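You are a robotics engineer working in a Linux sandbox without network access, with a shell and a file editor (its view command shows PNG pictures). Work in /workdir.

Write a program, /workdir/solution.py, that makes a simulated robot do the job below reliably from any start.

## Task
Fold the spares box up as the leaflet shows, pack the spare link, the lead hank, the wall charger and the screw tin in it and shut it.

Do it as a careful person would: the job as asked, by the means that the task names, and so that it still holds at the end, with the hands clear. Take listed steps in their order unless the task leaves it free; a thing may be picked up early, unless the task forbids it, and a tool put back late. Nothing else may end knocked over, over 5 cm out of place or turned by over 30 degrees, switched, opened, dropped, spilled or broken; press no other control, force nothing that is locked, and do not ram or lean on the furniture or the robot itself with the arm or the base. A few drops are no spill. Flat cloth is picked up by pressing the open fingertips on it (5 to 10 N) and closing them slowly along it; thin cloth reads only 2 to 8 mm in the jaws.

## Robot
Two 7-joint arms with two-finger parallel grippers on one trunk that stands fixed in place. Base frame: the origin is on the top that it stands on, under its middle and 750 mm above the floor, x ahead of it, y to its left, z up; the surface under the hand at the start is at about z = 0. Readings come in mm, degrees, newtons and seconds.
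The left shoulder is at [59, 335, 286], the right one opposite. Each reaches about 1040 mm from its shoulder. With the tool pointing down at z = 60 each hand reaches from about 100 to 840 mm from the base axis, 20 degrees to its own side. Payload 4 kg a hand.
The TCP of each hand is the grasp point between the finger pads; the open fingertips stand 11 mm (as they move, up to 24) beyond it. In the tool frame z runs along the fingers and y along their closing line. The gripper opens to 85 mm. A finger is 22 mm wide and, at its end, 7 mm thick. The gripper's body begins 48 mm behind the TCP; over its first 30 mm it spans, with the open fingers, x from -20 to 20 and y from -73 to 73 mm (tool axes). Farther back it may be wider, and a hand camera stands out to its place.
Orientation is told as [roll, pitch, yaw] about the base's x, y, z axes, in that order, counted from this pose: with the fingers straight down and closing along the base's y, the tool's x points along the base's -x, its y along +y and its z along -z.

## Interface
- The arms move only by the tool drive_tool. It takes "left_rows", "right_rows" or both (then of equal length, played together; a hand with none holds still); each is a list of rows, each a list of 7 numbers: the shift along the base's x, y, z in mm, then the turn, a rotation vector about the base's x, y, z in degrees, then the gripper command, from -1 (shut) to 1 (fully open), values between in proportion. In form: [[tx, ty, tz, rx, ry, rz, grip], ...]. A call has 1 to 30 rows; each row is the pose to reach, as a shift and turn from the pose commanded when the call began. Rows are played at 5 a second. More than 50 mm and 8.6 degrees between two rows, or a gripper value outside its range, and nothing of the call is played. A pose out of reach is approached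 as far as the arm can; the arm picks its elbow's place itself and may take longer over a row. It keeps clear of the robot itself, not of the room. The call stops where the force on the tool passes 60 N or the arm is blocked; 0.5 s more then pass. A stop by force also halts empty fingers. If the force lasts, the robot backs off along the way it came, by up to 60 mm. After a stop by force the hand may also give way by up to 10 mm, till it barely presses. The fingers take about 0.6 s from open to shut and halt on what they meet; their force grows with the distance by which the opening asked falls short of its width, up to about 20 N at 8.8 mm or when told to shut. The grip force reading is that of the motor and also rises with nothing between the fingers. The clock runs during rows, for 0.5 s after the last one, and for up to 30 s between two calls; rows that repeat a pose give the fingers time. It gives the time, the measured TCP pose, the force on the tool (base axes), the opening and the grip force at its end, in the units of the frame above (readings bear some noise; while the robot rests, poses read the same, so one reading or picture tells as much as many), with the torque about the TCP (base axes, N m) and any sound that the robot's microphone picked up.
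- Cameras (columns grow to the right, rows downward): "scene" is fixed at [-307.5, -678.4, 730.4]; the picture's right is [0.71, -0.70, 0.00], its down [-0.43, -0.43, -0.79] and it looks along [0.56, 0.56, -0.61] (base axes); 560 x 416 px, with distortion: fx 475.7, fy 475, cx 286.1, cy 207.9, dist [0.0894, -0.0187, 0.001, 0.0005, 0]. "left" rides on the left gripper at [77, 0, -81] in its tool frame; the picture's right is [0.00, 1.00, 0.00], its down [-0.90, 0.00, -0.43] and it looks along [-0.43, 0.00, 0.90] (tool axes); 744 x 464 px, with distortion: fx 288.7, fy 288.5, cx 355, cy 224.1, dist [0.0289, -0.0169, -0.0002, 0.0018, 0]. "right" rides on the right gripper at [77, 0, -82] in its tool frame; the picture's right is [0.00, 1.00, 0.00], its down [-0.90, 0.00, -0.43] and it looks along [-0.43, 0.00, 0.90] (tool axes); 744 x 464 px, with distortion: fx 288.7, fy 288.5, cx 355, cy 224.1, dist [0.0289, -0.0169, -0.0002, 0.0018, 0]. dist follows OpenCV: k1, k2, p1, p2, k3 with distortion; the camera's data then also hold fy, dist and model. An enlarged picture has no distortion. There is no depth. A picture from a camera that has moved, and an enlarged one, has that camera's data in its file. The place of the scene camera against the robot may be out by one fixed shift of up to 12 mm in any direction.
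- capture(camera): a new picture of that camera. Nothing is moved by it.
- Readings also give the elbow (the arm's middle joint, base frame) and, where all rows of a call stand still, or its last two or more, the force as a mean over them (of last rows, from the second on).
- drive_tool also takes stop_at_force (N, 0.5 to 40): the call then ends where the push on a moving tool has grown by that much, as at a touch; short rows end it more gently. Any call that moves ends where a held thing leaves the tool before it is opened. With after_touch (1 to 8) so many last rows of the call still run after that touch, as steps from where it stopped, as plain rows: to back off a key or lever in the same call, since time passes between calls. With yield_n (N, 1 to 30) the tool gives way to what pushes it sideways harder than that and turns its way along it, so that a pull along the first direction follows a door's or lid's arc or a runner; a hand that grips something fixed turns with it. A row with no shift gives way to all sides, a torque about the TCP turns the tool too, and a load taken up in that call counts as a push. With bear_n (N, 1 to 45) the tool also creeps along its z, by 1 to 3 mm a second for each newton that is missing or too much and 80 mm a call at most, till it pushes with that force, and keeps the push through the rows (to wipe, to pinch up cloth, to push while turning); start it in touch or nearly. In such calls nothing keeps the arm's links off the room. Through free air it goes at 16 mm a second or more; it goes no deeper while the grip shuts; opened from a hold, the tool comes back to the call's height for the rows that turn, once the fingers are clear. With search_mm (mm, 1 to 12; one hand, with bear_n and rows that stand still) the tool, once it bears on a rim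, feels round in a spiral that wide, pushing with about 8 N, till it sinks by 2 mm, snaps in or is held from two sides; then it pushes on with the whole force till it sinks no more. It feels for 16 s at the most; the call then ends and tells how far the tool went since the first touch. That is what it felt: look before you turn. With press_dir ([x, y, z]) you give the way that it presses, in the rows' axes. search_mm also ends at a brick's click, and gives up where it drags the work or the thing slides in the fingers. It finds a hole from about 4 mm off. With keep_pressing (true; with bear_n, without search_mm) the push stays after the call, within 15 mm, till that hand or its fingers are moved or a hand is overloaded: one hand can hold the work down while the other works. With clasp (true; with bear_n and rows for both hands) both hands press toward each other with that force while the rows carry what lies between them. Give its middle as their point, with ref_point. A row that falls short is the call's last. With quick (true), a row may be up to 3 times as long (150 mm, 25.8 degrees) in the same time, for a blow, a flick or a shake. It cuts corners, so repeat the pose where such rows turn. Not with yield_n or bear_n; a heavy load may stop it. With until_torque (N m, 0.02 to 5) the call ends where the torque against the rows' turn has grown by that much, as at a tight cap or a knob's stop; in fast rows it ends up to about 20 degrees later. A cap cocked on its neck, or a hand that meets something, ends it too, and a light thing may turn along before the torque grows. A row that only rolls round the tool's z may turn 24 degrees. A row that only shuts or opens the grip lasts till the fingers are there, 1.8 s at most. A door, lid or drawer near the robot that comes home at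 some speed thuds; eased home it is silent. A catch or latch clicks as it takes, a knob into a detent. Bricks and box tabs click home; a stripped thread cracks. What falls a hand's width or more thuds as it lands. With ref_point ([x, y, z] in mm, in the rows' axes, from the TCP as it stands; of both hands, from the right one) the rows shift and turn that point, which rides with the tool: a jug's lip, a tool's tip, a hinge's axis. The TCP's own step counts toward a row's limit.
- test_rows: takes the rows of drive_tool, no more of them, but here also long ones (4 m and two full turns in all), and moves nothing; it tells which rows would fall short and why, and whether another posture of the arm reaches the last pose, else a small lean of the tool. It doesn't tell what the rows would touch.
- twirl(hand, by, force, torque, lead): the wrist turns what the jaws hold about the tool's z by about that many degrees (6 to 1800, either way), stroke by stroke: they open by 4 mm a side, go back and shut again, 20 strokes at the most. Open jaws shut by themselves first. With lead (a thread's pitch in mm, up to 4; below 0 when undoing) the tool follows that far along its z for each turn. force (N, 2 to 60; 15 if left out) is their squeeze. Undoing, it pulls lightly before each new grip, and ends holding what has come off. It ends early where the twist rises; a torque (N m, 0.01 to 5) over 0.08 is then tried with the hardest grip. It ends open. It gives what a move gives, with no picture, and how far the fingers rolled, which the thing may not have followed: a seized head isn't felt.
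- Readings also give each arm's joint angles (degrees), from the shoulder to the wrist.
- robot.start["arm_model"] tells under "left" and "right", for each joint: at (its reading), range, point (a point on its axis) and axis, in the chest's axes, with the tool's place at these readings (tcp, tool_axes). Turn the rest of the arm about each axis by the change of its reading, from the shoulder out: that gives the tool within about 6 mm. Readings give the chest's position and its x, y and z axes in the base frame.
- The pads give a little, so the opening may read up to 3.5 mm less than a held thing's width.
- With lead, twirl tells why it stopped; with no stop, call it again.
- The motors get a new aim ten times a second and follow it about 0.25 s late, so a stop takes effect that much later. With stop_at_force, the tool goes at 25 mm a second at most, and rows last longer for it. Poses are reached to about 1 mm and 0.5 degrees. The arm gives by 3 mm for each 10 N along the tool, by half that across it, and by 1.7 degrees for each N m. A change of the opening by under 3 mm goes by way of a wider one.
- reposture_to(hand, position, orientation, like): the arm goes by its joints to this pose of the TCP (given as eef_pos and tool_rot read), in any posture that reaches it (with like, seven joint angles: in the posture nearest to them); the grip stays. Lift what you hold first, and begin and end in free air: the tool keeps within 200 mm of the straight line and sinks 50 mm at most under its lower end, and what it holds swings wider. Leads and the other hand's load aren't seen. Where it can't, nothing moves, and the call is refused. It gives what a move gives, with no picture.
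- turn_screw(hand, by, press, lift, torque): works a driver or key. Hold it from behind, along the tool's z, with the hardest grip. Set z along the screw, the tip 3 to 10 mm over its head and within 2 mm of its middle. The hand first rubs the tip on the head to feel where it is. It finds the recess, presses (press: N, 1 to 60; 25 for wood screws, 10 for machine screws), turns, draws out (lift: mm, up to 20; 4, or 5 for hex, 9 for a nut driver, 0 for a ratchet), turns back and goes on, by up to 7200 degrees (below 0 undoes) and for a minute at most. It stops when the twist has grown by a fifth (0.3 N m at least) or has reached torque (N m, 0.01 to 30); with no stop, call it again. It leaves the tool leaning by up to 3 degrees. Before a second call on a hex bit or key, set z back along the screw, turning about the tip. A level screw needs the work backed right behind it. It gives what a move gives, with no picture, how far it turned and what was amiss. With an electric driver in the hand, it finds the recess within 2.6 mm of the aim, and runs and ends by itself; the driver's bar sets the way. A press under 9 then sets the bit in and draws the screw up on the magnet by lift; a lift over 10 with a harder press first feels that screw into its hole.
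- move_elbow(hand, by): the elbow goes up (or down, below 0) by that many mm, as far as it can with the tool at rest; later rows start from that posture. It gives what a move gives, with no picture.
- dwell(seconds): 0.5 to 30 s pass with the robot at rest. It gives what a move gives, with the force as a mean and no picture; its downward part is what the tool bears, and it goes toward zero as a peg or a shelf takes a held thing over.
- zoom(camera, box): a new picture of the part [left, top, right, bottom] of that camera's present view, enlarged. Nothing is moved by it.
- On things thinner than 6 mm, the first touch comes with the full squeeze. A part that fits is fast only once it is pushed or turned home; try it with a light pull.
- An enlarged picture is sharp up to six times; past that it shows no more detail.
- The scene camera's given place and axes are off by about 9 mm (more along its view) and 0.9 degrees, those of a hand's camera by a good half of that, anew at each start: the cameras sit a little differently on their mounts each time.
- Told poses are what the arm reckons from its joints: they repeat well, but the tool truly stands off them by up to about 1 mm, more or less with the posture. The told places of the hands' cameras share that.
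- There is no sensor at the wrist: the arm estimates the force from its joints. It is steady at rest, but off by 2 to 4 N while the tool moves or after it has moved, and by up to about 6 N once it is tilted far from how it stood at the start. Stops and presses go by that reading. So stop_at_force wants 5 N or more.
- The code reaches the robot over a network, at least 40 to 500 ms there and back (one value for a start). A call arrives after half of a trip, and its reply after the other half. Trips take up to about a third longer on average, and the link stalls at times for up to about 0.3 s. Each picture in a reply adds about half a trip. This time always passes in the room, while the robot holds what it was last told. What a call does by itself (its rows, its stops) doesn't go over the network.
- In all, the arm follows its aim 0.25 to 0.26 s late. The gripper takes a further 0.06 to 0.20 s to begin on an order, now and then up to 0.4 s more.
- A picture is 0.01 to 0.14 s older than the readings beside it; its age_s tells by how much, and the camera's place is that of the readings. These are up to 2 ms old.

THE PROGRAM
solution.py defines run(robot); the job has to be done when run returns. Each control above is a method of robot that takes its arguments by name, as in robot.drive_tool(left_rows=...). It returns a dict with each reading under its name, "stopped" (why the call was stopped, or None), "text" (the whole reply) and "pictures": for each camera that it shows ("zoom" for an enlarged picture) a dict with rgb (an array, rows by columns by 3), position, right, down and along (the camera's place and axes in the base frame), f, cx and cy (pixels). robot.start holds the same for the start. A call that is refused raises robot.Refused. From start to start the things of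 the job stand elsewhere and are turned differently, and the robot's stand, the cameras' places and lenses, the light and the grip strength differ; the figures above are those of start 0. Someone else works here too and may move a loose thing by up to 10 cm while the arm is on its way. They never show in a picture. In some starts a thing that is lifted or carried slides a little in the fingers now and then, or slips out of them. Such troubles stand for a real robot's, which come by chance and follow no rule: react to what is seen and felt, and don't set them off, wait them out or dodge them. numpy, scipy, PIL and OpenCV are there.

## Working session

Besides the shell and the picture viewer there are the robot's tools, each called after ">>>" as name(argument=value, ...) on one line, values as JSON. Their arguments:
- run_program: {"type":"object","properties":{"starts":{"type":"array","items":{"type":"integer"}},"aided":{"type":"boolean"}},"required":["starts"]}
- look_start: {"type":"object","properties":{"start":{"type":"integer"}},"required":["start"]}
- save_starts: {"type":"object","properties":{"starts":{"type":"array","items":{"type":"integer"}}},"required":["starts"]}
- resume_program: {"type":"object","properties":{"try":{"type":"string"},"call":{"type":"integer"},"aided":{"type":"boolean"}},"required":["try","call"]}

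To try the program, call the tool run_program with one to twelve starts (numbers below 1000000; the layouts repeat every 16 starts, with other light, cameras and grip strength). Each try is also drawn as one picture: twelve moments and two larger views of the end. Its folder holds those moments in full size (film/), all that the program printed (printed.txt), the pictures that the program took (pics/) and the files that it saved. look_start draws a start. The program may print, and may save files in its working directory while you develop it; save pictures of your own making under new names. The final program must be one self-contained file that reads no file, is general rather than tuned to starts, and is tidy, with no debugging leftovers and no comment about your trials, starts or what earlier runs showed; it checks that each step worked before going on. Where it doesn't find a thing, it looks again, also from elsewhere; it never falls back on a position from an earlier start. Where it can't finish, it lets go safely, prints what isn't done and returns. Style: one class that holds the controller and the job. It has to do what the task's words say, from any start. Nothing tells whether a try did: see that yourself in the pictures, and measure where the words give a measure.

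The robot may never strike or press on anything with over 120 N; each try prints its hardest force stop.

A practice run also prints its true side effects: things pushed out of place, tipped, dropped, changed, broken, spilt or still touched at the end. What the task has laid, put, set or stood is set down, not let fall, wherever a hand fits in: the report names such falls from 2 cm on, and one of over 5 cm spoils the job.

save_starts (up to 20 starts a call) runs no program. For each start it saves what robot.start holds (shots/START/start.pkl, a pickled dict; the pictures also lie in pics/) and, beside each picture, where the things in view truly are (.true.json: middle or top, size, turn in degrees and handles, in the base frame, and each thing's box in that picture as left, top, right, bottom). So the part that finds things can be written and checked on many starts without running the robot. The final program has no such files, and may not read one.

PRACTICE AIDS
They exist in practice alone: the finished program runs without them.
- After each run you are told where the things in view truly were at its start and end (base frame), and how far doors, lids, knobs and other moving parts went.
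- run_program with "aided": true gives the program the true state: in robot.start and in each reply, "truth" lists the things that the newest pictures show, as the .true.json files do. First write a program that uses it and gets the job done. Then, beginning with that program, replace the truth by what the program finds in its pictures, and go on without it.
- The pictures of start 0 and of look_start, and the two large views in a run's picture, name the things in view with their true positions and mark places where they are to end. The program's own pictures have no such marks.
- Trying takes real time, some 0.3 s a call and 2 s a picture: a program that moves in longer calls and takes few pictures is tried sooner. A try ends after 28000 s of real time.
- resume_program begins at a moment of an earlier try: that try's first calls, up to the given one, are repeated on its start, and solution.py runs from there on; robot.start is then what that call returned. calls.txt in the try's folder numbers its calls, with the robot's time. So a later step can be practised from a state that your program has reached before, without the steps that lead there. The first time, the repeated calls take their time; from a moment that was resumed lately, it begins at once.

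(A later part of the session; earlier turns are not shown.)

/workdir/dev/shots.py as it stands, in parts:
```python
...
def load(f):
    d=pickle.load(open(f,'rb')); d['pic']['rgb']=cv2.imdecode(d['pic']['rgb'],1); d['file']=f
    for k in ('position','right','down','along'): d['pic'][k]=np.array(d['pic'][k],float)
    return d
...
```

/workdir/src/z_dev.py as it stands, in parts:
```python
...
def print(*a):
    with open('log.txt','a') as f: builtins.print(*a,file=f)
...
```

```bash
cd /workdir; for s in 066_start1 066_start6 066_start14; do echo "#### $s"; grep -v swing runs/$s/log.txt | sed -n '/fold the lid call/,$p' | grep -v -E "^(left_|right_|chest|time|left joints)" | cut -c1-150 | head -28; done; python3 - <<'E'
import pickle,glob
f=sorted(glob.glob('/workdir/runs/066_start0/shot_*.pkl'))[-1]
d=pickle.load(open(f,'rb'))
for k in ('spares box','inside top','lid','lid flap','back wall','inner wall','left lid wing'): print(k,d['truth'].get(k))
E
```

```text
#### 066_start1
== fold the lid call 421
  move box [153.2  90.4   3.1] -> [175.  75.   8.]
 921 l p(35,-100,137) e(-0,-0,0) F(3,-0,3) w36 g0   >> 
 922 l p(35,-99,42) e(0,1,6) F(3,1,16) w37 g3   >> 
 923 l p(35,-97,39) e(0,-1,3) F(3,1,10) w3 g34   >> 
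 925 l p(62,-109,39) e(-2,0,3) F(-3,3,11) w3 g34   >>  box[173.   74.6   8.3]
 926 l p(35,-99,36) e(-0,0,0) F(2,-0,5) w36 g0   >> 
 928 l p(35,-100,140) e(-0,-0,0) F(1,0,3) w0 g32   >> 
  cast left start [243.3  35.   34.9   0.    0.    0.    0. ] hold [-68.1 -79.4  64.9   0.    0.   -8.    0. ] press None box [173.4  74.6   8.1] cpu 
 938 r p(-67,-79,65) e(1,-0,7) F(1,-4,20) w0 g30   >> 
 939 r p(-67,-79,64) e(1,-0,11) F(-0,-6,32) w0 g30   >> 
 943 l p(243,35,35) e(-0,0,0) F(1,2,2) w0 g32   >> 
 949 l p(7,35,122) e(-0,-0,1) F(3,0,5) w0 g30   >> BW=92 lid=50
 951 l p(-2,35,100) e(0,-0,1) F(3,0,6) w0 g30   >> flap=95 lid=65
 952 l p(-6,35,90) e(0,-0,1) F(4,0,5) w0 g30   >> flap=100 lid=73
 953 l p(-10,35,80) e(-0,0,1) F(4,-1,3) w0 g30   >> lid=79
 954 l p(-15,35,66) e(-0,0,0) F(1,-1,3) w0 g30   >> BW=88 flap=91 h2=88 lid=91
 956 l p(-16,35,61) e(-0,0,2) F(1,-0,9) w0 g30   >> lid=94
 958 l p(-15,35,90) e(-0,0,0) F(1,1,0) w0 g32   >> lid=90 box[173.   76.2   8.4]
 959 l p(-15,35,140) e(0,0,0) F(1,1,1) w0 g32   >> 
 964 r p(-68,-80,139) e(-0,0,-1) F(0,-0,1) w0 g32   >> BW=49 h2=86 lid=51
  seen {'h1': 89.2, 'h2': 86.2, 'h3': 92.7, 'BW': 49.4, 'lid': 51.2, 'flap': 89.9, 'SL': 89.5, 'eLF': 89.5, 'eLB': 88.8, 'WL': 90.3, 'SR': 89.6, 'eRF'
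  cast left start [103.5  35.  141.7   0.    0.    0.    0. ] hold [-68.1 -76.   65.1   0.    0.    0.    0. ] press None box [173.   76.3   8.4] cpu 
 973 r p(-68,-76,65) e(1,-0,6) F(1,-5,20) w0 g30   >> 
 974 r p(-68,-76,64) e(1,-0,11) F(1,-7,30) w0 g30   >> 
 980 l p(5,34,119) e(0,-1,1) F(3,-0,6) w0 g30   >> BW=78 lid=68
 981 l p(-3,36,99) e(-1,1,-1) F(1,1,3) w0 g30   >> BW=84 SL=91 SR=90 lid=74
 982 l p(-6,35,89) e(0,-0,1) F(1,-1,6) w0 g30   >> lid=80
#### 066_start6
== fold the lid call 534
  cast right start [241.5 -55.   39.2   0.    0.    0.    0. ] hold [-68.1  60.   65.1   0.    0.    0.    0. ] press None box [154.   27.7   3.6] cpu
1204 l p(-68,59,65) e(0,-1,7) F(-1,5,22) w0 g16   >> 
1205 l p(-68,60,64) e(1,-0,10) F(1,5,30) w0 g16   >> 
1210 r p(241,-55,38) e(-1,0,-1) F(-1,0,1) w0 g20   >> 
1216 r p(5,-54,119) e(-0,1,0) F(-1,-3,3) w0 g16   >> BW=91 lid=53
1218 r p(-2,-55,100) e(0,0,0) F(1,-0,3) w0 g16   >> flap=97 lid=66
1220 r p(-6,-55,89) e(-0,-0,0) F(0,0,2) w0 g16   >> flap=101 lid=73
1221 r p(-10,-54,80) e(1,1,1) F(2,-1,5) w0 g16   >> lid=80
1222 r p(-16,-55,66) e(-1,-0,0) F(-1,-1,3) w0 g16   >> BW=89 flap=90 lid=91
1224 r p(-16,-54,61) e(-1,1,3) F(-2,-2,9) w0 g16   >> lid=94
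1226 r p(-16,-55,91) e(-0,-0,1) F(0,-2,-1) w0 g20   >> lid=91
1228 r p(-15,-55,140) e(0,-0,0) F(-2,-1,0) w0 g20   >> 
1232 l p(-68,61,140) e(-0,1,0) F(-2,1,-0) w0 g20   >> BW=50 lid=52
  seen {'h1': 89.2, 'h2': 87.5, 'h3': 91.4, 'BW': 49.9, 'lid': 52.0, 'flap': 90.9, 'SL': 89.4, 'eLF': 89.5, 'eLB': 88.8, 'WL': 92.5, 'SR': 89.5, 'eRF'
  cast right start [101.3 -55.  141.7   0.    0.    0.    0. ] hold [-68.1  60.   65.1   0.    0.    0.    0. ] press None box [153.9  26.7   3.6] cpu
1243 l p(-68,60,65) e(0,-0,7) F(-1,3,21) w0 g16   >> 
1244 l p(-67,60,64) e(1,-0,11) F(0,6,33) w0 g16   >> 
1250 r p(7,-55,123) e(0,-0,1) F(0,-2,1) w0 g16   >> BW=77 eRB=94 lid=67
1251 r p(-3,-55,99) e(-1,-0,-0) F(0,-1,2) w0 g16   >> BW=84 SL=90 eRB=89 lid=74
1253 r p(-6,-55,89) e(-0,0,-0) F(0,-2,2) w0 g16   >> flap=93 lid=80
1254 r p(-10,-55,80) e(-0,-0,1) F(-1,-1,2) w0 g16   >> lid=84
1256 r p(-16,-55,65) e(-0,-0,0) F(-0,-1,2) w0 g16   >> BW=89 flap=90 lid=92
1257 r p(-15,-55,61) e(0,0,3) F(-2,-4,9) w0 g16   >> lid=96
1259 r p(-16,-55,90) e(-0,-0,-0) F(-3,-2,1) w0 g20   >> BW=86 lid=86
1261 r p(-16,-55,140) e(-0,0,0) F(-2,-2,0) w0 g20   >> 
1270 l p(-68,61,140) e(-0,0,-0) F(0,0,-1) w0 g20   >> BW=50 lid=54
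  seen {'h1': 89.2, 'h2': 87.2, 'h3': 91.7, 'BW': 50.2, 'lid': 54.4, 'flap': 90.5, 'SL': 90.0, 'eLF': 89.5, 'eLB': 88.9, 'WL': 91.9, 'SR': 90.1, 'eRF'
#### 066_start14
== fold the lid call 428
  cast right start [242.  -35.   38.1 180.    0.    0.    0. ] hold [-70.6  76.   65.    0.   -6.    0.    0. ] press None box [124.9  23.3   4.1] cpu
1104 l p(-71,76,65) e(0,0,7) F(1,3,21) w0 g12   >> 
1105 l p(-70,76,64) e(0,0,11) F(1,3,34) w0 g12   >> h2=82
1118 r p(242,-35,38) e(-0,-0,0) F(-1,1,0) w0 g17   >> 
1125 r p(5,-35,120) e(-1,-0,0) F(-0,1,1) w0 g12   >> BW=91 lid=52
1127 r p(-2,-35,100) e(0,-0,1) F(1,-1,2) w0 g12   >> flap=92 lid=65
1128 r p(-6,-35,90) e(-0,-0,1) F(1,-1,2) w0 g12   >> flap=100 lid=73
1130 r p(-10,-35,80) e(0,-0,1) F(1,-1,1) w0 g12   >> lid=80
1132 r p(-16,-34,66) e(-0,1,1) F(1,1,2) w0 g12   >> flap=91 lid=90
1133 r p(-15,-35,61) e(-0,0,3) F(-1,-1,8) w0 g12   >> SR=89 lid=93
1136 r p(-15,-36,91) e(0,-1,1) F(-0,-0,1) w0 g18   >> lid=89
1137 r p(-16,-35,141) e(-0,-0,1) F(-1,1,-1) w0 g17   >> 
1151 l p(-70,77,140) e(0,-0,-0) F(0,0,-2) w0 g18   >> BW=50 lid=50
  seen {'h1': 89.3, 'h2': 81.2, 'h3': 97.6, 'BW': 49.8, 'lid': 50.4, 'flap': 90.5, 'SL': 89.3, 'eLF': 89.5, 'eLB': 88.8, 'WL': 89.5, 'SR': 89.4, 'eRF'
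  cast right start [104.  -35.  141.9 180.    0.    0.    0. ] hold [-70.6  76.   65.    0.   -6.    0.    0. ] press None box [123.9  21.3   4.1] cpu
1164 l p(-71,77,64) e(0,1,6) F(2,2,21) w0 g12   >> 
1165 l p(-70,76,64) e(0,0,10) F(1,3,31) w0 g12   >> 
1180 r p(4,-35,119) e(-1,0,2) F(-1,-0,2) w0 g12   >> BW=78 eRB=94 lid=68
1182 r p(-2,-36,99) e(0,-1,-0) F(-1,-1,1) w0 g12   >> BW=84 SL=90 lid=74
1184 r p(-6,-35,89) e(0,-0,0) F(1,0,2) w0 g12   >> lid=80
1186 r p(-11,-36,80) e(-0,-1,0) F(-0,0,0) w0 g12   >> BW=87 lid=84 box[123.9  20.4   4.1]
1187 r p(-16,-35,65) e(-0,-0,0) F(-1,0,1) w0 g12   >> BW=90 lid=90
1189 r p(-16,-34,61) e(-0,1,3) F(-0,-1,9) w0 g12   >> lid=94
1191 r p(-15,-35,91) e(0,-0,0) F(-0,-0,-2) w0 g17   >> BW=86 lid=82
1192 r p(-15,-35,140) e(0,0,-0) F(-1,0,-0) w0 g17   >> 
1208 l p(-70,77,140) e(0,0,0) F(-0,-0,-1) w0 g17   >> BW=50 lid=53
  seen {'h1': 89.3, 'h2': 81.2, 'h3': 97.6, 'BW': 50.2, 'lid': 52.9, 'flap': 90.8, 'SL': 90.3, 'eLF': 89.5, 'eLB': 89.0, 'WL': 89.4, 'SR': 90.2, 'eRF'
spares box {'name': 'spares box', 'centre': [154.0, 25.0, 2.0], 'size': [193.0, 133.0, 3.0], 'yaw': -87.0, 'tilt': 0, 'foot_top_z': [0.0, 3.0]}
inside top None
lid {'name': 'spares box lid', 'centre': [227.0, 30.0, 90.0], 'moves': 'turns', 'axis': [0.06, -1.0, 0.0], 'pivot': [244.0, 31.0, 31.0], 'now': 54.8, 'shut_open': [90.0, 0.0]}
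lid flap {'name': 'spares box lid flap', 'centre': [197.0, 28.0, 145.0], 'handles': [[190.0, 28.0, 143.0]], 'moves': 'turns', 'axis': [0.06, -1.0, 0.0], 'pivot': [211.0, 29.0, 149.0], 'now': 92.1, 'shut_open': [90.0, 0.0]}
back wall {'name': 'spares box back wall', 'centre': [232.0, 30.0, 16.0], 'moves': 'turns', 'axis': [0.06, -1.0, 0.0], 'pivot': [220.0, 29.0, 2.0], 'now': 51.0, 'shut_open': [90.0, 0.0]}
inner wall {'name': 'spares box inner wall', 'centre': [94.0, 22.0, 21.0], 'handles': [[94.0, 22.0, 11.0]], 'moves': 'turns', 'axis': [-0.06, 1.0, 0.0], 'pivot': [93.0, 22.0, 40.0], 'now': 91.9, 'shut_open': [90.0, 0.0]}
left lid wing {'name': 'spares box left lid wing', 'centre': [208.0, 120.0, 89.0], 'handles': [[198.0, 119.0, 95.0]], 'moves': 'turns', 'axis': [-0.27, -0.02, 0.96], 'pivot': [222.0, 122.0, 90.0], 'now': 92.0, 'shut_open': [90.0, 0.0]}
```

```bash
cd /workdir; python3 - <<'E'
import cv2,numpy as np
ims=[cv2.resize(cv2.imread(f'runs/004_start8/pics/{n:03d}_zoom.png'),(496,310),interpolation=cv2.INTER_AREA) for n in range(3,15)]
cv2.imwrite('/tmp/a.png',np.vstack([np.hstack(ims[i:i+3]) for i in range(0,len(ims),3)]))
E
```

```text
(no output)
```

View /tmp/a.png

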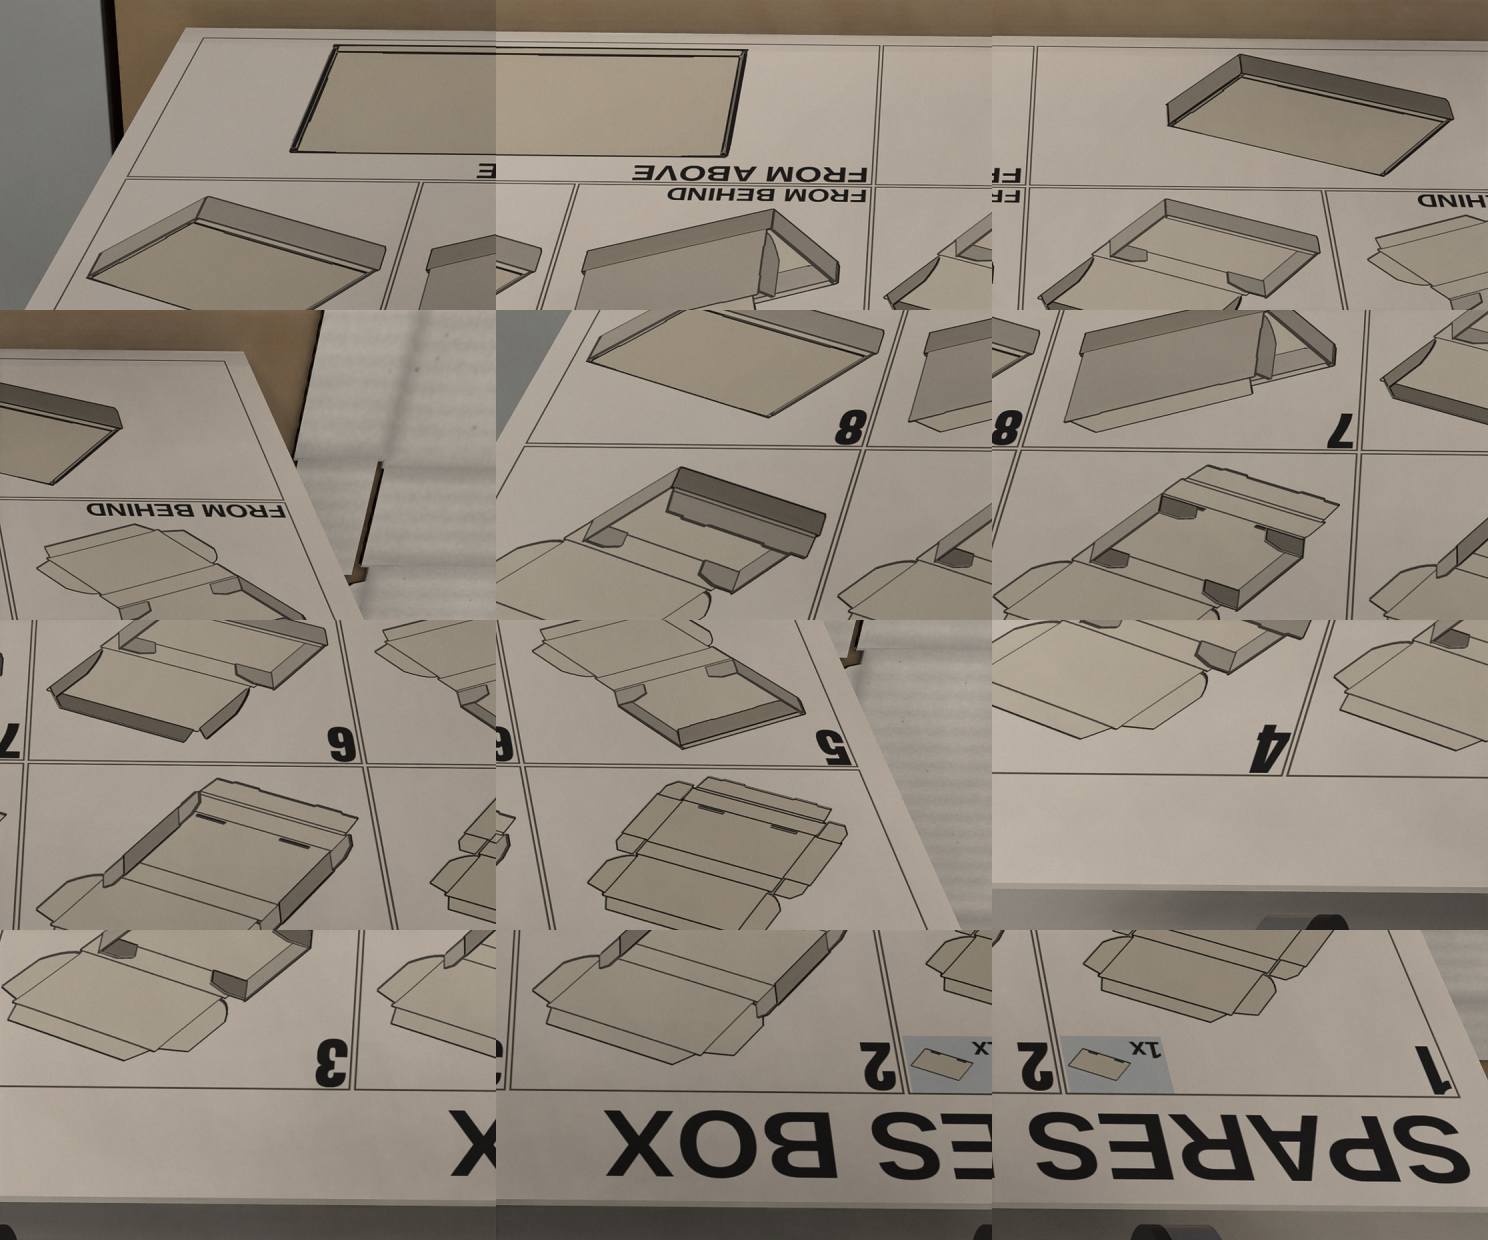

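```bash
cd /workdir; for s in 066_start3 066_start4 066_start10; do echo "#### $s"; tac runs/$s/log.txt | sed '/== pack/q' | tac | grep -v -E "^(left_(eef|tool|wrist|grip)|right_(eef|tool|wrist|grip)|chest|time|left joints|right joints|REFUSED)" | cut -c1-200 | awk 'NR<=26'; done
```

```text
#### 066_start3
== pack the screw tin call 368
  carry screw tin [ 73. 227.  84.] ('right', array([  82.9,  219.8,   27.3, -216. ,   25.9,  -18.8,   35. ]), array([109.3,  33.9,  29.3, -85.5,  -2.5,  31.9,  35. ])) cpu 1.2
 929 l swing True [210. 190. 330.   0.] -> [300. 400. 400.  55.   0.   0.] dt 5.3 e [ 0.1  0.2  0.  -0.  -0.3 -0. ] dq [-0. -0.  0.  0. -0. -0.  0.]
 942 r swing True [ 210. -190.  330.   -0.] -> [  82.9  219.8  140.  -216.    25.9  -18.8] dt 12.8 e [-0.2 -0.3 -0.1  0.3  0.   0. ] dq [ 1.  0.  2. -1. -1.  0.  2.]
 944 r p(-25,201,120) e(-0,-1,-0) F(-0,-2,-0) w51 g0   >> 
 944 r p(-25,201,120) e(-0,-0,0) F(-0,-2,-0) w51 g0   >> 
 946 r p(-24,202,54) e(1,0,0) F(1,-0,-1) w51 g0   >> 
 948 r p(-24,201,27) e(0,-0,-0) F(0,-1,1) w51 g0   >> 
 950 r p(-25,202,27) e(-0,0,0) F(0,-2,1) w0 g26   >> 
 951 r p(-25,202,27) e(-0,0,0) F(0,-2,0) w52 g0   >> 
While trying to pack the screw tin: the hand has missed the screw tin.
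left_mean force: [-0.38, 0.99, 0.77]
left_joint angles: [-16.4, -8.9, 0.1, 97.5, 0.0, 91.2, 141.7]
left_elbow: [-4.1, 316.7, 701.1]
right_mean force: [0.44, -1.64, 0.61]
right_joint angles: [54.9, 52.9, -25.5, 99.5, -27.0, 23.8, -81.3]
right_elbow: [256.9, -59.8, 541.9]
 953 r p(-25,202,27) e(0,0,0) F(0,-2,0) w62 g0   >> 
 954 r p(-25,202,141) e(-0,-0,1) F(-0,-0,-1) w62 g0   >> 
 955 l swing False [300. 400. 430.  55.] -> [210. 190. 330.   0.  12.   0.] dt 0.0 e [ 89.7 209.9 100.3  54.9 -12.3  -0. ] dq [-49.  -2.   0. -18.   7.  10.  -6.]
 955 l swing False [300. 400. 430.  55.] -> [210. 190. 330.   0.  12.   0.] dt 0.0 e [ 89.7 209.9 100.3  54.9 -12.3  -0. ] dq [-49.  -2.   0. -18.   7.  10.  -6.]
 955 l swing False [300. 400. 430.  55.] -> [210. 190. 330.   0.  12.   0.] dt 0.0 e [ 89.7 209.9 100.3  54.9 -12.3  -0. ] dq [-49.  -2.   0. -18.   7.  10.  -6.]
 955 l swing False [300. 400. 430.  55.] -> [210. 190. 330.   0.  12.   0.] dt 0.0 e [ 89.7 209.9 100.3  54.9 -12.3  -0. ] dq [-49.  -2.   0. -18.   7.  10.  -6.]
 955 l swing False [300. 400. 430.  55.] -> [210. 190. 330.   0.  12.   0.] dt 0.0 e [ 89.7 209.9 100.3  54.9 -12.3  -0. ] dq [-49.  -2.   0. -18.   7.  10.  -6.]
 955 l swing False [300. 400. 430.  55.] -> [210. 190. 330.   0.  12.   0.] dt 0.0 e [ 89.7 209.9 100.3  54.9 -12.3  -0. ] dq [-49.  -2.   0. -18.   7.  10.  -6.]
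GAVE UP the left hand has no free way
#### 066_start4
== pack the wall charger call 346
  carry wall charger [ 116. -201. -122.] ('left', array([ 118.1, -197.6,   29.4,  238. ,    5.3,    8.5,   34. ]), array([143.5, -32.1,  31.4,  93.6,   0.6, -10. ,  34. ])) cpu 0.3
 801 r swing True [ 210. -190.  330.   -0.] -> [ 300. -300.  350.  -30.    0.   -0.] dt 3.9 e [ 0.2 -0.7  0.1 -0.1  0.1 -0.2] dq [ 1.  0.  2. -0.  0.  0.  0.]
 817 l swing True [210. 190. 330.   0.] -> [ 118.1 -197.6  140.   238.     5.3    8.5] dt 15.5 e [ 0.2 -0.3 -0.2 -0.2 -0.1 -0.2] dq [ 2.  0.  3. -1. -2.  0.  2.]
 818 l p(-48,-219,120) e(1,0,0) F(0,1,0) w50 g0   >> 
 819 l p(-48,-220,120) e(0,0,0) F(0,1,0) w50 g0   >> 
 821 l p(-50,-219,55) e(-1,0,-0) F(1,0,-1) w50 g0   >> 
 823 l p(-49,-219,29) e(0,0,-0) F(-0,2,-1) w50 g0   >> 
 825 l p(-49,-219,29) e(0,0,-0) F(-0,2,-0) w0 g24   >> 
 826 l p(-49,-219,29) e(0,0,-0) F(-0,2,-0) w50 g0   >> 
While trying to pack the wall charger: the hand has missed the wall charger.
left_mean force: [-0.22, 1.57, -0.53]
left_joint angles: [71.8, 46.1, -12.5, 96.8, 4.6, 30.5, -141.6]
left_elbow: [160.1, 45.1, 579.1]
right_mean force: [-0.23, -1.93, 1.15]
right_joint angles: [8.4, -9.5, 1.4, 107.0, 0.1, 82.6, 143.0]
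right_elbow: [-8.0, -344.8, 701.0]
 828 l p(-49,-219,29) e(0,0,0) F(0,2,-1) w61 g0   >> 
 830 l p(-48,-219,140) e(1,0,0) F(1,-0,-2) w61 g0   >> 
 830 r swing False [ 300. -300.  380.  -30.] -> [ 210. -190.  330.   -0.   12.   -0.] dt 0.0 e [  89.8 -110.2   50.1  -30.   -12.    -0.1] dq [-25.  -3.   2.  -8.   7.   1.  -5.]
 830 r swing False [ 300. -300.  380.  -30.] -> [ 210. -190.  330.   -0.   12.   -0.] dt 0.0 e [  89.8 -110.2   50.1  -30.   -12.    -0.1] dq [-25.  -3.   2.  -8.   7.   1.  -5.]
 830 r swing False [ 300. -300.  380.  -30.] -> [ 210. -190.  340.   -0.   12.   -0.] dt 0.0 e [  89.8 -110.2   40.1  -30.   -12.    -0.1] dq [-25.  -3.   2.  -6.   7.  -1.  -5.]
 830 r swing False [ 300. -300.  380.  -30.] -> [ 210. -190.  330.   -0.   12.   -0.] dt 0.0 e [  89.8 -110.2   50.1  -30.   -12.    -0.1] dq [-25.  -3.   2.  -8.   7.   1.  -5.]
 830 r swing False [ 300. -300.  380.  -30.] -> [ 210. -190.  330.   -0.   12.   -0.] dt 0.0 e [  89.8 -110.2   50.1  -30.   -12.    -0.1] dq [-25.  -3.   2.  -8.   7.   1.  -5.]
 830 r swing False [ 300. -300.  380.  -30.] -> [ 210. -190.  340.   -0.   12.   -0.] dt 0.0 e [  89.8 -110.2   40.1  -30.   -12.    -0.1] dq [-25.  -3.   2.  -6.   7.  -1.  -5.]
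GAVE UP the right hand has no free way
#### 066_start10
== pack the lead hank call 358
  carry lead hank [  41. -251.  178.] ('left', array([  16.8, -250.2,   29.1,  178. ,  -26. ,    0.9,   33. ]), array([147.6,  77.5,  31.1,   3.8,  25.9,   1.7,  33. ])) cpu 0.4
 975 r swing True [ 210. -190.  330.   -0.] -> [ 300. -300.  350.  -30.    0.   -0.] dt 3.8 e [ 0.5 -0.2 -0.2  0.1 -0.1  0. ] dq [ 2. -0.  2.  0.  0.  0. -0.]
 978 l swing True [210. 190. 330.   0.] -> [170.  20. 330.   0.  12.   0.] dt 3.2 e [-0.6 -0.7  0.3 -0.  -0.2 -0.2] dq [-3.  0. -4. -0.  1.  0. -1.]
 991 l swing True [170.  20. 330.   0.] -> [170.   20.  240.  178.  -26.    0.9] dt 12.5 e [ 0.  -0.1 -0.5  0.2  0.1 -0.1] dq [-4.  0. -4. -0.  0.  0. -0.]
 994 l swing True [170.  20. 240. 178.] -> [  16.8 -250.2  240.   178.   -26.     0.9] dt 3.7 e [ 0.2 -0.2 -0.1  0.2 -0.  -0.1] dq [ 1.  0.  3. -1. -2. -1.  1.]
 994 l swing False [  16.8 -250.2  240.   178. ] -> [  16.8 -250.2  140.   178.   -26.     0.9] dt 0.0 e [ 0.2 -0.2 99.9  0.2 -0.  -0.1] dq [  2.  -5.   2. -10.  -4.  11.   8.]
 994 l swing False [  16.8 -250.2  240.   178. ] -> [  16.8 -250.2  140.   178.   -26.     0.9] dt 0.0 e [ 0.2 -0.2 99.9  0.2 -0.  -0.1] dq [  2.  -5.   2. -10.  -4.  11.   8.]
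 994 l swing False [  16.8 -250.2  240.   178. ] -> [  16.8 -250.2  140.   178.   -26.     0.9] dt 0.0 e [ 0.2 -0.2 99.9  0.2 -0.  -0.1] dq [  2.  -5.   2. -10.  -4.  11.   8.]
 994 l swing False [  16.8 -250.2  240.   178. ] -> [  16.8 -250.2  140.   178.   -26.     0.9] dt 0.0 e [ 0.2 -0.2 99.9  0.2 -0.  -0.1] dq [  2.  -5.   2. -10.  -4.  11.   8.]
 994 l swing False [  16.8 -250.2  240.   178. ] -> [  16.8 -250.2  140.   178.   -26.     0.9] dt 0.0 e [ 0.2 -0.2 99.9  0.2 -0.  -0.1] dq [  2.  -5.   2. -10.  -4.  11.   8.]
1000 l swing True [  16.8 -250.2  240.   178. ] -> [170.   20.  240.  178.  -26.    0.9] dt 5.5 e [-0.2  0.1  0.3  0.  -0.1 -0.1] dq [-6.  0. -6. -0.  1.  1. -1.]
1004 l swing True [170.  20. 240. 178.] -> [  16.8 -250.2  240.   178.   -26.     0.9] dt 3.7 e [-0.5  0.6 -0.4  0.3 -0.1  0.1] dq [ 1.  0.  3. -0. -2. -1.  1.]
1004 l swing False [  16.8 -250.2  240.   178. ] -> [  16.8 -250.2  140.   178.   -26.     0.9] dt 0.0 e [-0.5  0.6 99.6  0.3 -0.1  0.1] dq [ 2. -5.  2. -9. -4. 11.  8.]
1004 l swing False [  16.8 -250.2  240.   178. ] -> [  16.8 -250.2  140.   178.   -26.     0.9] dt 0.0 e [-0.5  0.6 99.6  0.3 -0.1  0.1] dq [ 2. -5.  2. -9. -4. 11.  8.]
1004 l swing False [  16.8 -250.2  240.   178. ] -> [  16.8 -250.2  140.   178.   -26.     0.9] dt 0.0 e [-0.5  0.6 99.6  0.3 -0.1  0.1] dq [ 2. -5.  2. -9. -4. 11.  8.]
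1004 l swing False [  16.8 -250.2  240.   178. ] -> [  16.8 -250.2  140.   178.   -26.     0.9] dt 0.0 e [-0.5  0.6 99.6  0.3 -0.1  0.1] dq [ 2. -5.  2. -9. -4. 11.  8.]
1004 l swing False [  16.8 -250.2  240.   178. ] -> [  16.8 -250.2  140.   178.   -26.     0.9] dt 0.0 e [-0.5  0.6 99.6  0.3 -0.1  0.1] dq [ 2. -5.  2. -9. -4. 11.  8.]
1009 l swing True [  16.8 -250.2  240.   178. ] -> [170.   20.  240.  178.  -26.    0.9] dt 5.7 e [ 0.4  0.1  0.2 -0.2  0.1  0.1] dq [-4.  0. -4. -0.  0.  0.  0.]
1013 l swing True [170.  20. 240. 178.] -> [  16.8 -250.2  240.   178.   -26.     0.9] dt 3.6 e [ 0.  -0.1 -0.4 -0.2 -0.1  0.1] dq [ 1.  0.  2. -0. -1. -1.  1.]
1013 l swing False [  16.8 -250.2  240.   178. ] -> [  16.8 -250.2  140.   178.   -26.     0.9] dt 0.0 e [ 0.  -0.1 99.6 -0.2 -0.1  0.1] dq [ 1. -5.  1. -9. -3. 11.  8.]
1013 l swing False [  16.8 -250.2  240.   178. ] -> [  16.8 -250.2  140.   178.   -26.     0.9] dt 0.0 e [ 0.  -0.1 99.6 -0.2 -0.1  0.1] dq [ 1. -5.  1. -9. -3. 11.  8.]
1013 l swing False [  16.8 -250.2  240.   178. ] -> [  16.8 -250.2  140.   178.   -26.     0.9] dt 0.0 e [ 0.  -0.1 99.6 -0.2 -0.1  0.1] dq [ 1. -5.  1. -9. -3. 11.  8.]
1013 l swing False [  16.8 -250.2  240.   178. ] -> [  16.8 -250.2  140.   178.   -26.     0.9] dt 0.0 e [ 0.  -0.1 99.6 -0.2 -0.1  0.1] dq [ 1. -5.  1. -9. -3. 11.  8.]
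1013 l swing False [  16.8 -250.2  240.   178. ] -> [  16.8 -250.2  140.   178.   -26.     0.9] dt 0.0 e [ 0.  -0.1 99.6 -0.2 -0.1  0.1] dq [ 1. -5.  1. -9. -3. 11.  8.]
1019 l swing True [  16.8 -250.2  240.   178. ] -> [170.   20.  240.  178.  -26.    0.9] dt 5.6 e [-0.2 -0.2 -0.1  0.1 -0.2 -0. ] dq [-4.  0. -4. -0.  1.  0. -1.]
```

```bash
cd /workdir; for s in 066_start6; do echo "#### $s"; grep -v swing runs/$s/log.txt | sed -n '/fold the front wall call/,/fold the left lid/p' | sed -n '/  cast/,$p' | grep -v -E "^(left_|right_|chest|time|left joints)" | cut -c1-170 | head -72; done; for s in 0 1 3 4 10 14; do grep -v swing runs/066_start$s/log.txt | sed -n '/fold the front wall call/,/fold the left lid/p' | grep -B7 click | cut -c1-110 | tail -4; echo; done
```

```text
#### 066_start6
  cast left start [-88.1  45.   39.7 270.   -4.8   0.   68. ] hold [ 24.6  18.4  25.3 270.   16.  -16.    0. ] press [-66.6 -82.9  64.9   0.    0.   -7.    0. ] box [221.
 491 r p(25,18,124) e(0,-0,-1) F(-1,-2,2) w0 g20   >> 
 493 r p(25,19,28) e(0,0,10) F(-0,-4,25) w0 g16   >> 
 494 r p(25,19,28) e(0,0,13) F(-2,-5,33) w0 g16   >> 
 513 l p(-88,45,40) e(0,0,0) F(-0,1,-0) w68 g0   >> 
 516 l p(-78,47,20) e(-7,2,1) F(-18,1,3) w64 g9   >> h3=84 box[223.8  36.4  -0.5]
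 519 l p(-66,48,50) e(-4,3,1) F(-12,3,3) w63 g7   >> h1=41 box[226.4  37.4  -1.4]
 521 l p(-44,45,68) e(-1,0,0) F(-4,2,-2) w61 g2   >> eLF=89 eRF=89 h1=89 h3=80
 523 l p(-56,45,68) e(-0,0,0) F(-1,2,-0) w37 g1   >> 
 525 l p(-57,45,58) e(-1,-0,2) F(-3,1,6) w41 g15   >> eLF=87 eRF=87 h1=78 h3=90
 527 l p(-55,45,48) e(-1,-0,4) F(-2,2,10) w40 g23   >> h3=105
 528 l p(-55,44,42) e(6,-1,5) F(8,3,15) w40 g23   >> h3=111
 529 l p(-56,44,40) e(7,-1,4) F(13,5,11) w39 g21   >> h2=4
 530 l p(-56,44,40) e(6,-1,4) F(11,4,11) w39 g21   >> h3=113 box[224.6  37.2  -0.9]
 533 l p(-56,43,39) e(6,-2,3) F(11,4,7) w39 g25   >> SR=84
 534 l p(-56,43,39) e(6,-2,3) F(9,3,5) w39 g25   >> 
 536 l p(-57,44,39) e(5,-1,3) F(8,3,5) w39 g25   >> h3=115
While trying to fold the front wall: the inner wall has not rolled over.
 538 l p(-57,43,39) e(-0,-0,-0) F(-1,2,-0) w75 g0   >> SR=81 eLF=85 eRF=84 h1=53 h2=2 h3=80
 539 l p(-57,44,141) e(-0,0,1) F(1,-1,-1) w75 g0   >> h1=47
 540 r p(21,17,141) e(0,0,1) F(-1,-2,1) w0 g21   >> 
  seen {'h1': 47.0, 'h3': 80.0, 'SL': 83.0, 'eLF': 84.7, 'eLB': 89.4, 'SR': 81.1, 'eRF': 83.6, 'eRB': 89.8}
  move box [223.9  36.6  -0.5] -> [223.9  36.6  -0.5] ['right']
 578 l p(34,-100,136) e(-1,0,-0) F(-2,1,1) w36 g0   >> 
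 579 l p(35,-100,36) e(-0,0,-0) F(-1,0,0) w36 g0   >> 
 581 l p(35,-97,36) e(-0,-0,-0) F(-0,1,-2) w3 g21   >> SR=90 eRF=86
 582 l p(35,-97,36) e(-0,-0,-0) F(-0,1,-2) w3 g21   >> 
 583 l p(35,-100,36) e(0,0,0) F(-0,1,-0) w36 g0   >> SR=81 eRF=84
 585 l p(35,-100,140) e(-0,-0,-0) F(1,1,1) w0 g21   >> 
  seen {'h1': 46.6, 'h3': 80.0, 'SL': 82.9, 'eLF': 84.7, 'eLB': 89.4, 'SR': 81.2, 'eRF': 83.7, 'eRB': 89.8}
  cast left start [-88.1  45.   39.7 270.   -4.8   0.   68. ] hold [ 24.6  18.4  25.3 270.   16.  -16.    0. ] press [-66.6 -82.9  64.9   0.    0.   -7.    0. ] box [224.
 602 r p(24,19,125) e(-0,0,-0) F(-0,-1,2) w0 g21   >> 
 604 r p(25,19,28) e(-0,0,10) F(-2,-3,25) w0 g16   >> 
 605 r p(25,19,28) e(-0,0,13) F(-2,-4,31) w0 g16   >> 
 624 l p(-88,45,40) e(-0,0,-0) F(0,0,0) w68 g0   >> 
 627 l p(-72,46,21) e(-1,1,1) F(-3,2,4) w61 g2   >> 
 629 l p(-62,45,49) e(-0,-0,0) F(-1,1,-2) w60 g1   >> h1=57
 631 l p(-44,45,68) e(-1,-0,0) F(-3,2,-1) w61 g2   >> eLF=90 eRF=90 h1=90
 633 l p(-57,45,68) e(-0,-0,-0) F(0,0,2) w36 g1   >> 
 635 l p(-56,46,56) e(-1,1,-0) F(-4,2,0) w40 g16   >> eLF=87 eRF=87 h1=80 h3=84
 637 l p(-55,45,49) e(-1,0,4) F(-5,2,12) w40 g26   >> h3=98
 638 l p(-58,45,42) e(3,0,6) F(5,6,18) w40 g24   >> h1=76 h3=109
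 639 l p(-58,45,42) e(6,0,5) F(10,6,18) w40 g24   >> 
 640 l p(-58,45,41) e(4,0,5) F(6,5,16) w40 g24   >> 
 642 l p(-58,45,41) e(4,0,5) F(6,5,14) w40 g24   >> h3=111
 644 l p(-58,45,41) e(4,0,5) F(6,6,13) w40 g24   >> 
 646 l p(-59,45,41) e(3,0,5) F(5,5,13) w40 g24   >> 
While trying to fold the front wall: the inner wall has not rolled over.
 647 l p(-59,45,42) e(0,-0,1) F(-0,2,-2) w76 g0   >> eLF=85 eRF=84 h1=50 h3=80
 649 l p(-59,45,140) e(-0,0,-0) F(0,2,-0) w76 g0   >> 
 650 r p(24,18,140) e(-0,-0,0) F(0,-1,-1) w0 g21   >> 
  seen {'h1': 50.2, 'h3': 80.0, 'SL': 82.9, 'eLF': 84.7, 'eLB': 89.3, 'SR': 81.1, 'eRF': 83.6, 'eRB': 89.7}
  move box [224.1  36.8  -0.7] -> [224.1  36.8  -0.7] ['left']
 685 l p(35,100,136) e(-0,0,0) F(1,1,-0) w36 g0   >> 
 687 l p(36,100,36) e(1,-0,0) F(-3,1,-1) w36 g0   >> 
 689 l p(35,96,36) e(0,-1,0) F(-1,1,3) w3 g21   >> SL=90 eLF=87
 690 l p(35,96,36) e(0,-1,-0) F(0,1,4) w3 g21   >> 
 692 l p(35,100,36) e(0,0,-0) F(-0,1,1) w36 g0   >> SL=83 eLF=85
 694 l p(35,101,140) e(-0,1,0) F(-2,1,0) w0 g21   >> 
  seen {'h1': 50.0, 'h3': 80.0, 'SL': 83.1, 'eLF': 84.7, 'eLB': 89.3, 'SR': 81.0, 'eRF': 83.6, 'eRB': 89.7}
  move box [223.6  36.3  -0.8] -> [223.6  36.3  -0.8] ['right']
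 705 l p(35,-100,136) e(-0,-0,-0) F(0,1,-1) w36 g0   >> 
 706 l p(35,-101,35) e(-0,-1,-1) F(-1,1,0) w36 g0   >> 
 708 l p(35,-96,36) e(-0,-0,-1) F(-1,0,-0) w3 g21   >> SR=90 eRF=86
 709 l p(35,-96,35) e(-0,-0,-1) F(-1,-0,0) w3 g21   >> 
 710 l p(35,-100,36) e(0,0,-0) F(-2,1,-0) w36 g0   >> SR=81 eRF=84
 713 l p(35,-100,140) e(-0,0,0) F(-0,1,-3) w0 g21   >> 
  seen {'h1': 49.8, 'h3': 80.0, 'SL': 83.0, 'eLF': 84.7, 'eLB': 89.3, 'SR': 81.2, 'eRF': 83.7, 'eRB': 89.7}
  cast left start [-88.1  45.   39.7 270.   -4.8   0.   68. ] hold [ 24.6  18.4  25.3 270.   16.  -16.    0. ] press [-66.6 -82.9  64.9   0.    0.   -7.    0. ] box [223.
 729 r p(25,18,126) e(0,-0,0) F(-0,-2,2) w0 g21   >> 
 731 r p(25,19,28) e(0,0,10) F(-2,-5,27) w0 g16   >> 
 732 r p(25,19,28) e(0,1,12) F(-2,-6,31) w0 g16   >> 
 547 r p(-63,-83,76) e(-1,-0,-0) F(-1,-1,-1) w0 g16   >> SR=87
 549 r p(-62,-83,67) e(-0,0,10) F(-2,-6,29) w0 g10   >> h2=60 h3=120
 550 r p(-62,-83,67) e(-0,0,14) F(-2,-8,40) w0 g10   >> h2=62 h3=118
 552 l p(-62,45,36) e(-0,-0,-0) F(0,1,0) w12 g0  heard: click, click >> SL=89 h2=84 h3=97 box[224.8  40.2  -0.

 512 l p(-62,34,35) e(0,0,-1) F(3,2,1) w12 g1   >> h2=69 h3=105
 514 l p(-63,34,36) e(-1,0,3) F(1,4,14) w9 g39   >> h3=110
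 514 r p(-63,-75,67) e(0,0,17) F(-3,-8,48) w0 g30   >> 
 515 l p(-63,34,36) e(-1,0,-0) F(1,2,2) w12 g0  heard: click, click >> h2=79 h3=100 box[227.8  50.2   0. ]

 589 r p(-62,57,36) e(-0,1,4) F(4,4,9) w9 g45   >> h3=111
 590 l p(-71,-85,61) e(-7,1,19) F(-2,-2,50) w0 g34   >> 
 592 r p(-62,56,36) e(0,0,-0) F(2,0,-0) w12 g0   >> h2=77 h3=101
 593 r p(-62,56,36) e(0,0,4) F(3,2,11) w9 g44  heard: click, click >> SL=88 SR=88 h2=80 box[ 229.2   24.2 -178

 498 l p(-62,45,36) e(0,-0,-1) F(1,1,-2) w12 g0   >> h2=70 h3=105
 500 l p(-62,45,36) e(0,-0,3) F(0,2,7) w9 g33   >> h3=110
 501 r p(-61,-83,66) e(1,-0,16) F(-1,-11,47) w0 g22   >> 
 503 l p(-62,45,36) e(0,-0,-0) F(-0,1,-2) w12 g0  heard: click, click >> h2=87 h3=94

 690 r p(-62,56,36) e(0,0,0) F(1,1,1) w12 g0   >> SL=88 SR=88 h2=69 h3=109
 692 r p(-62,56,36) e(0,0,4) F(3,2,9) w9 g34   >> h2=71
 693 l p(-70,-85,60) e(-6,1,19) F(-2,-2,51) w0 g27   >> 
 694 r p(-62,56,36) e(0,0,0) F(1,-2,-1) w12 g0  heard: click, click >> h2=79 h3=99

 577 r p(-61,56,35) e(1,0,-1) F(3,-1,-2) w13 g1   >> SL=88 h2=70 h3=103
 579 r p(-62,56,36) e(-0,0,4) F(3,2,9) w10 g15   >> h3=109
 580 l p(-70,-85,61) e(-6,1,19) F(-1,-0,51) w0 g18   >> h2=73
 581 r p(-63,56,36) e(-1,0,-1) F(1,1,-0) w13 g0  heard: click, click >> h2=80 h3=99
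```

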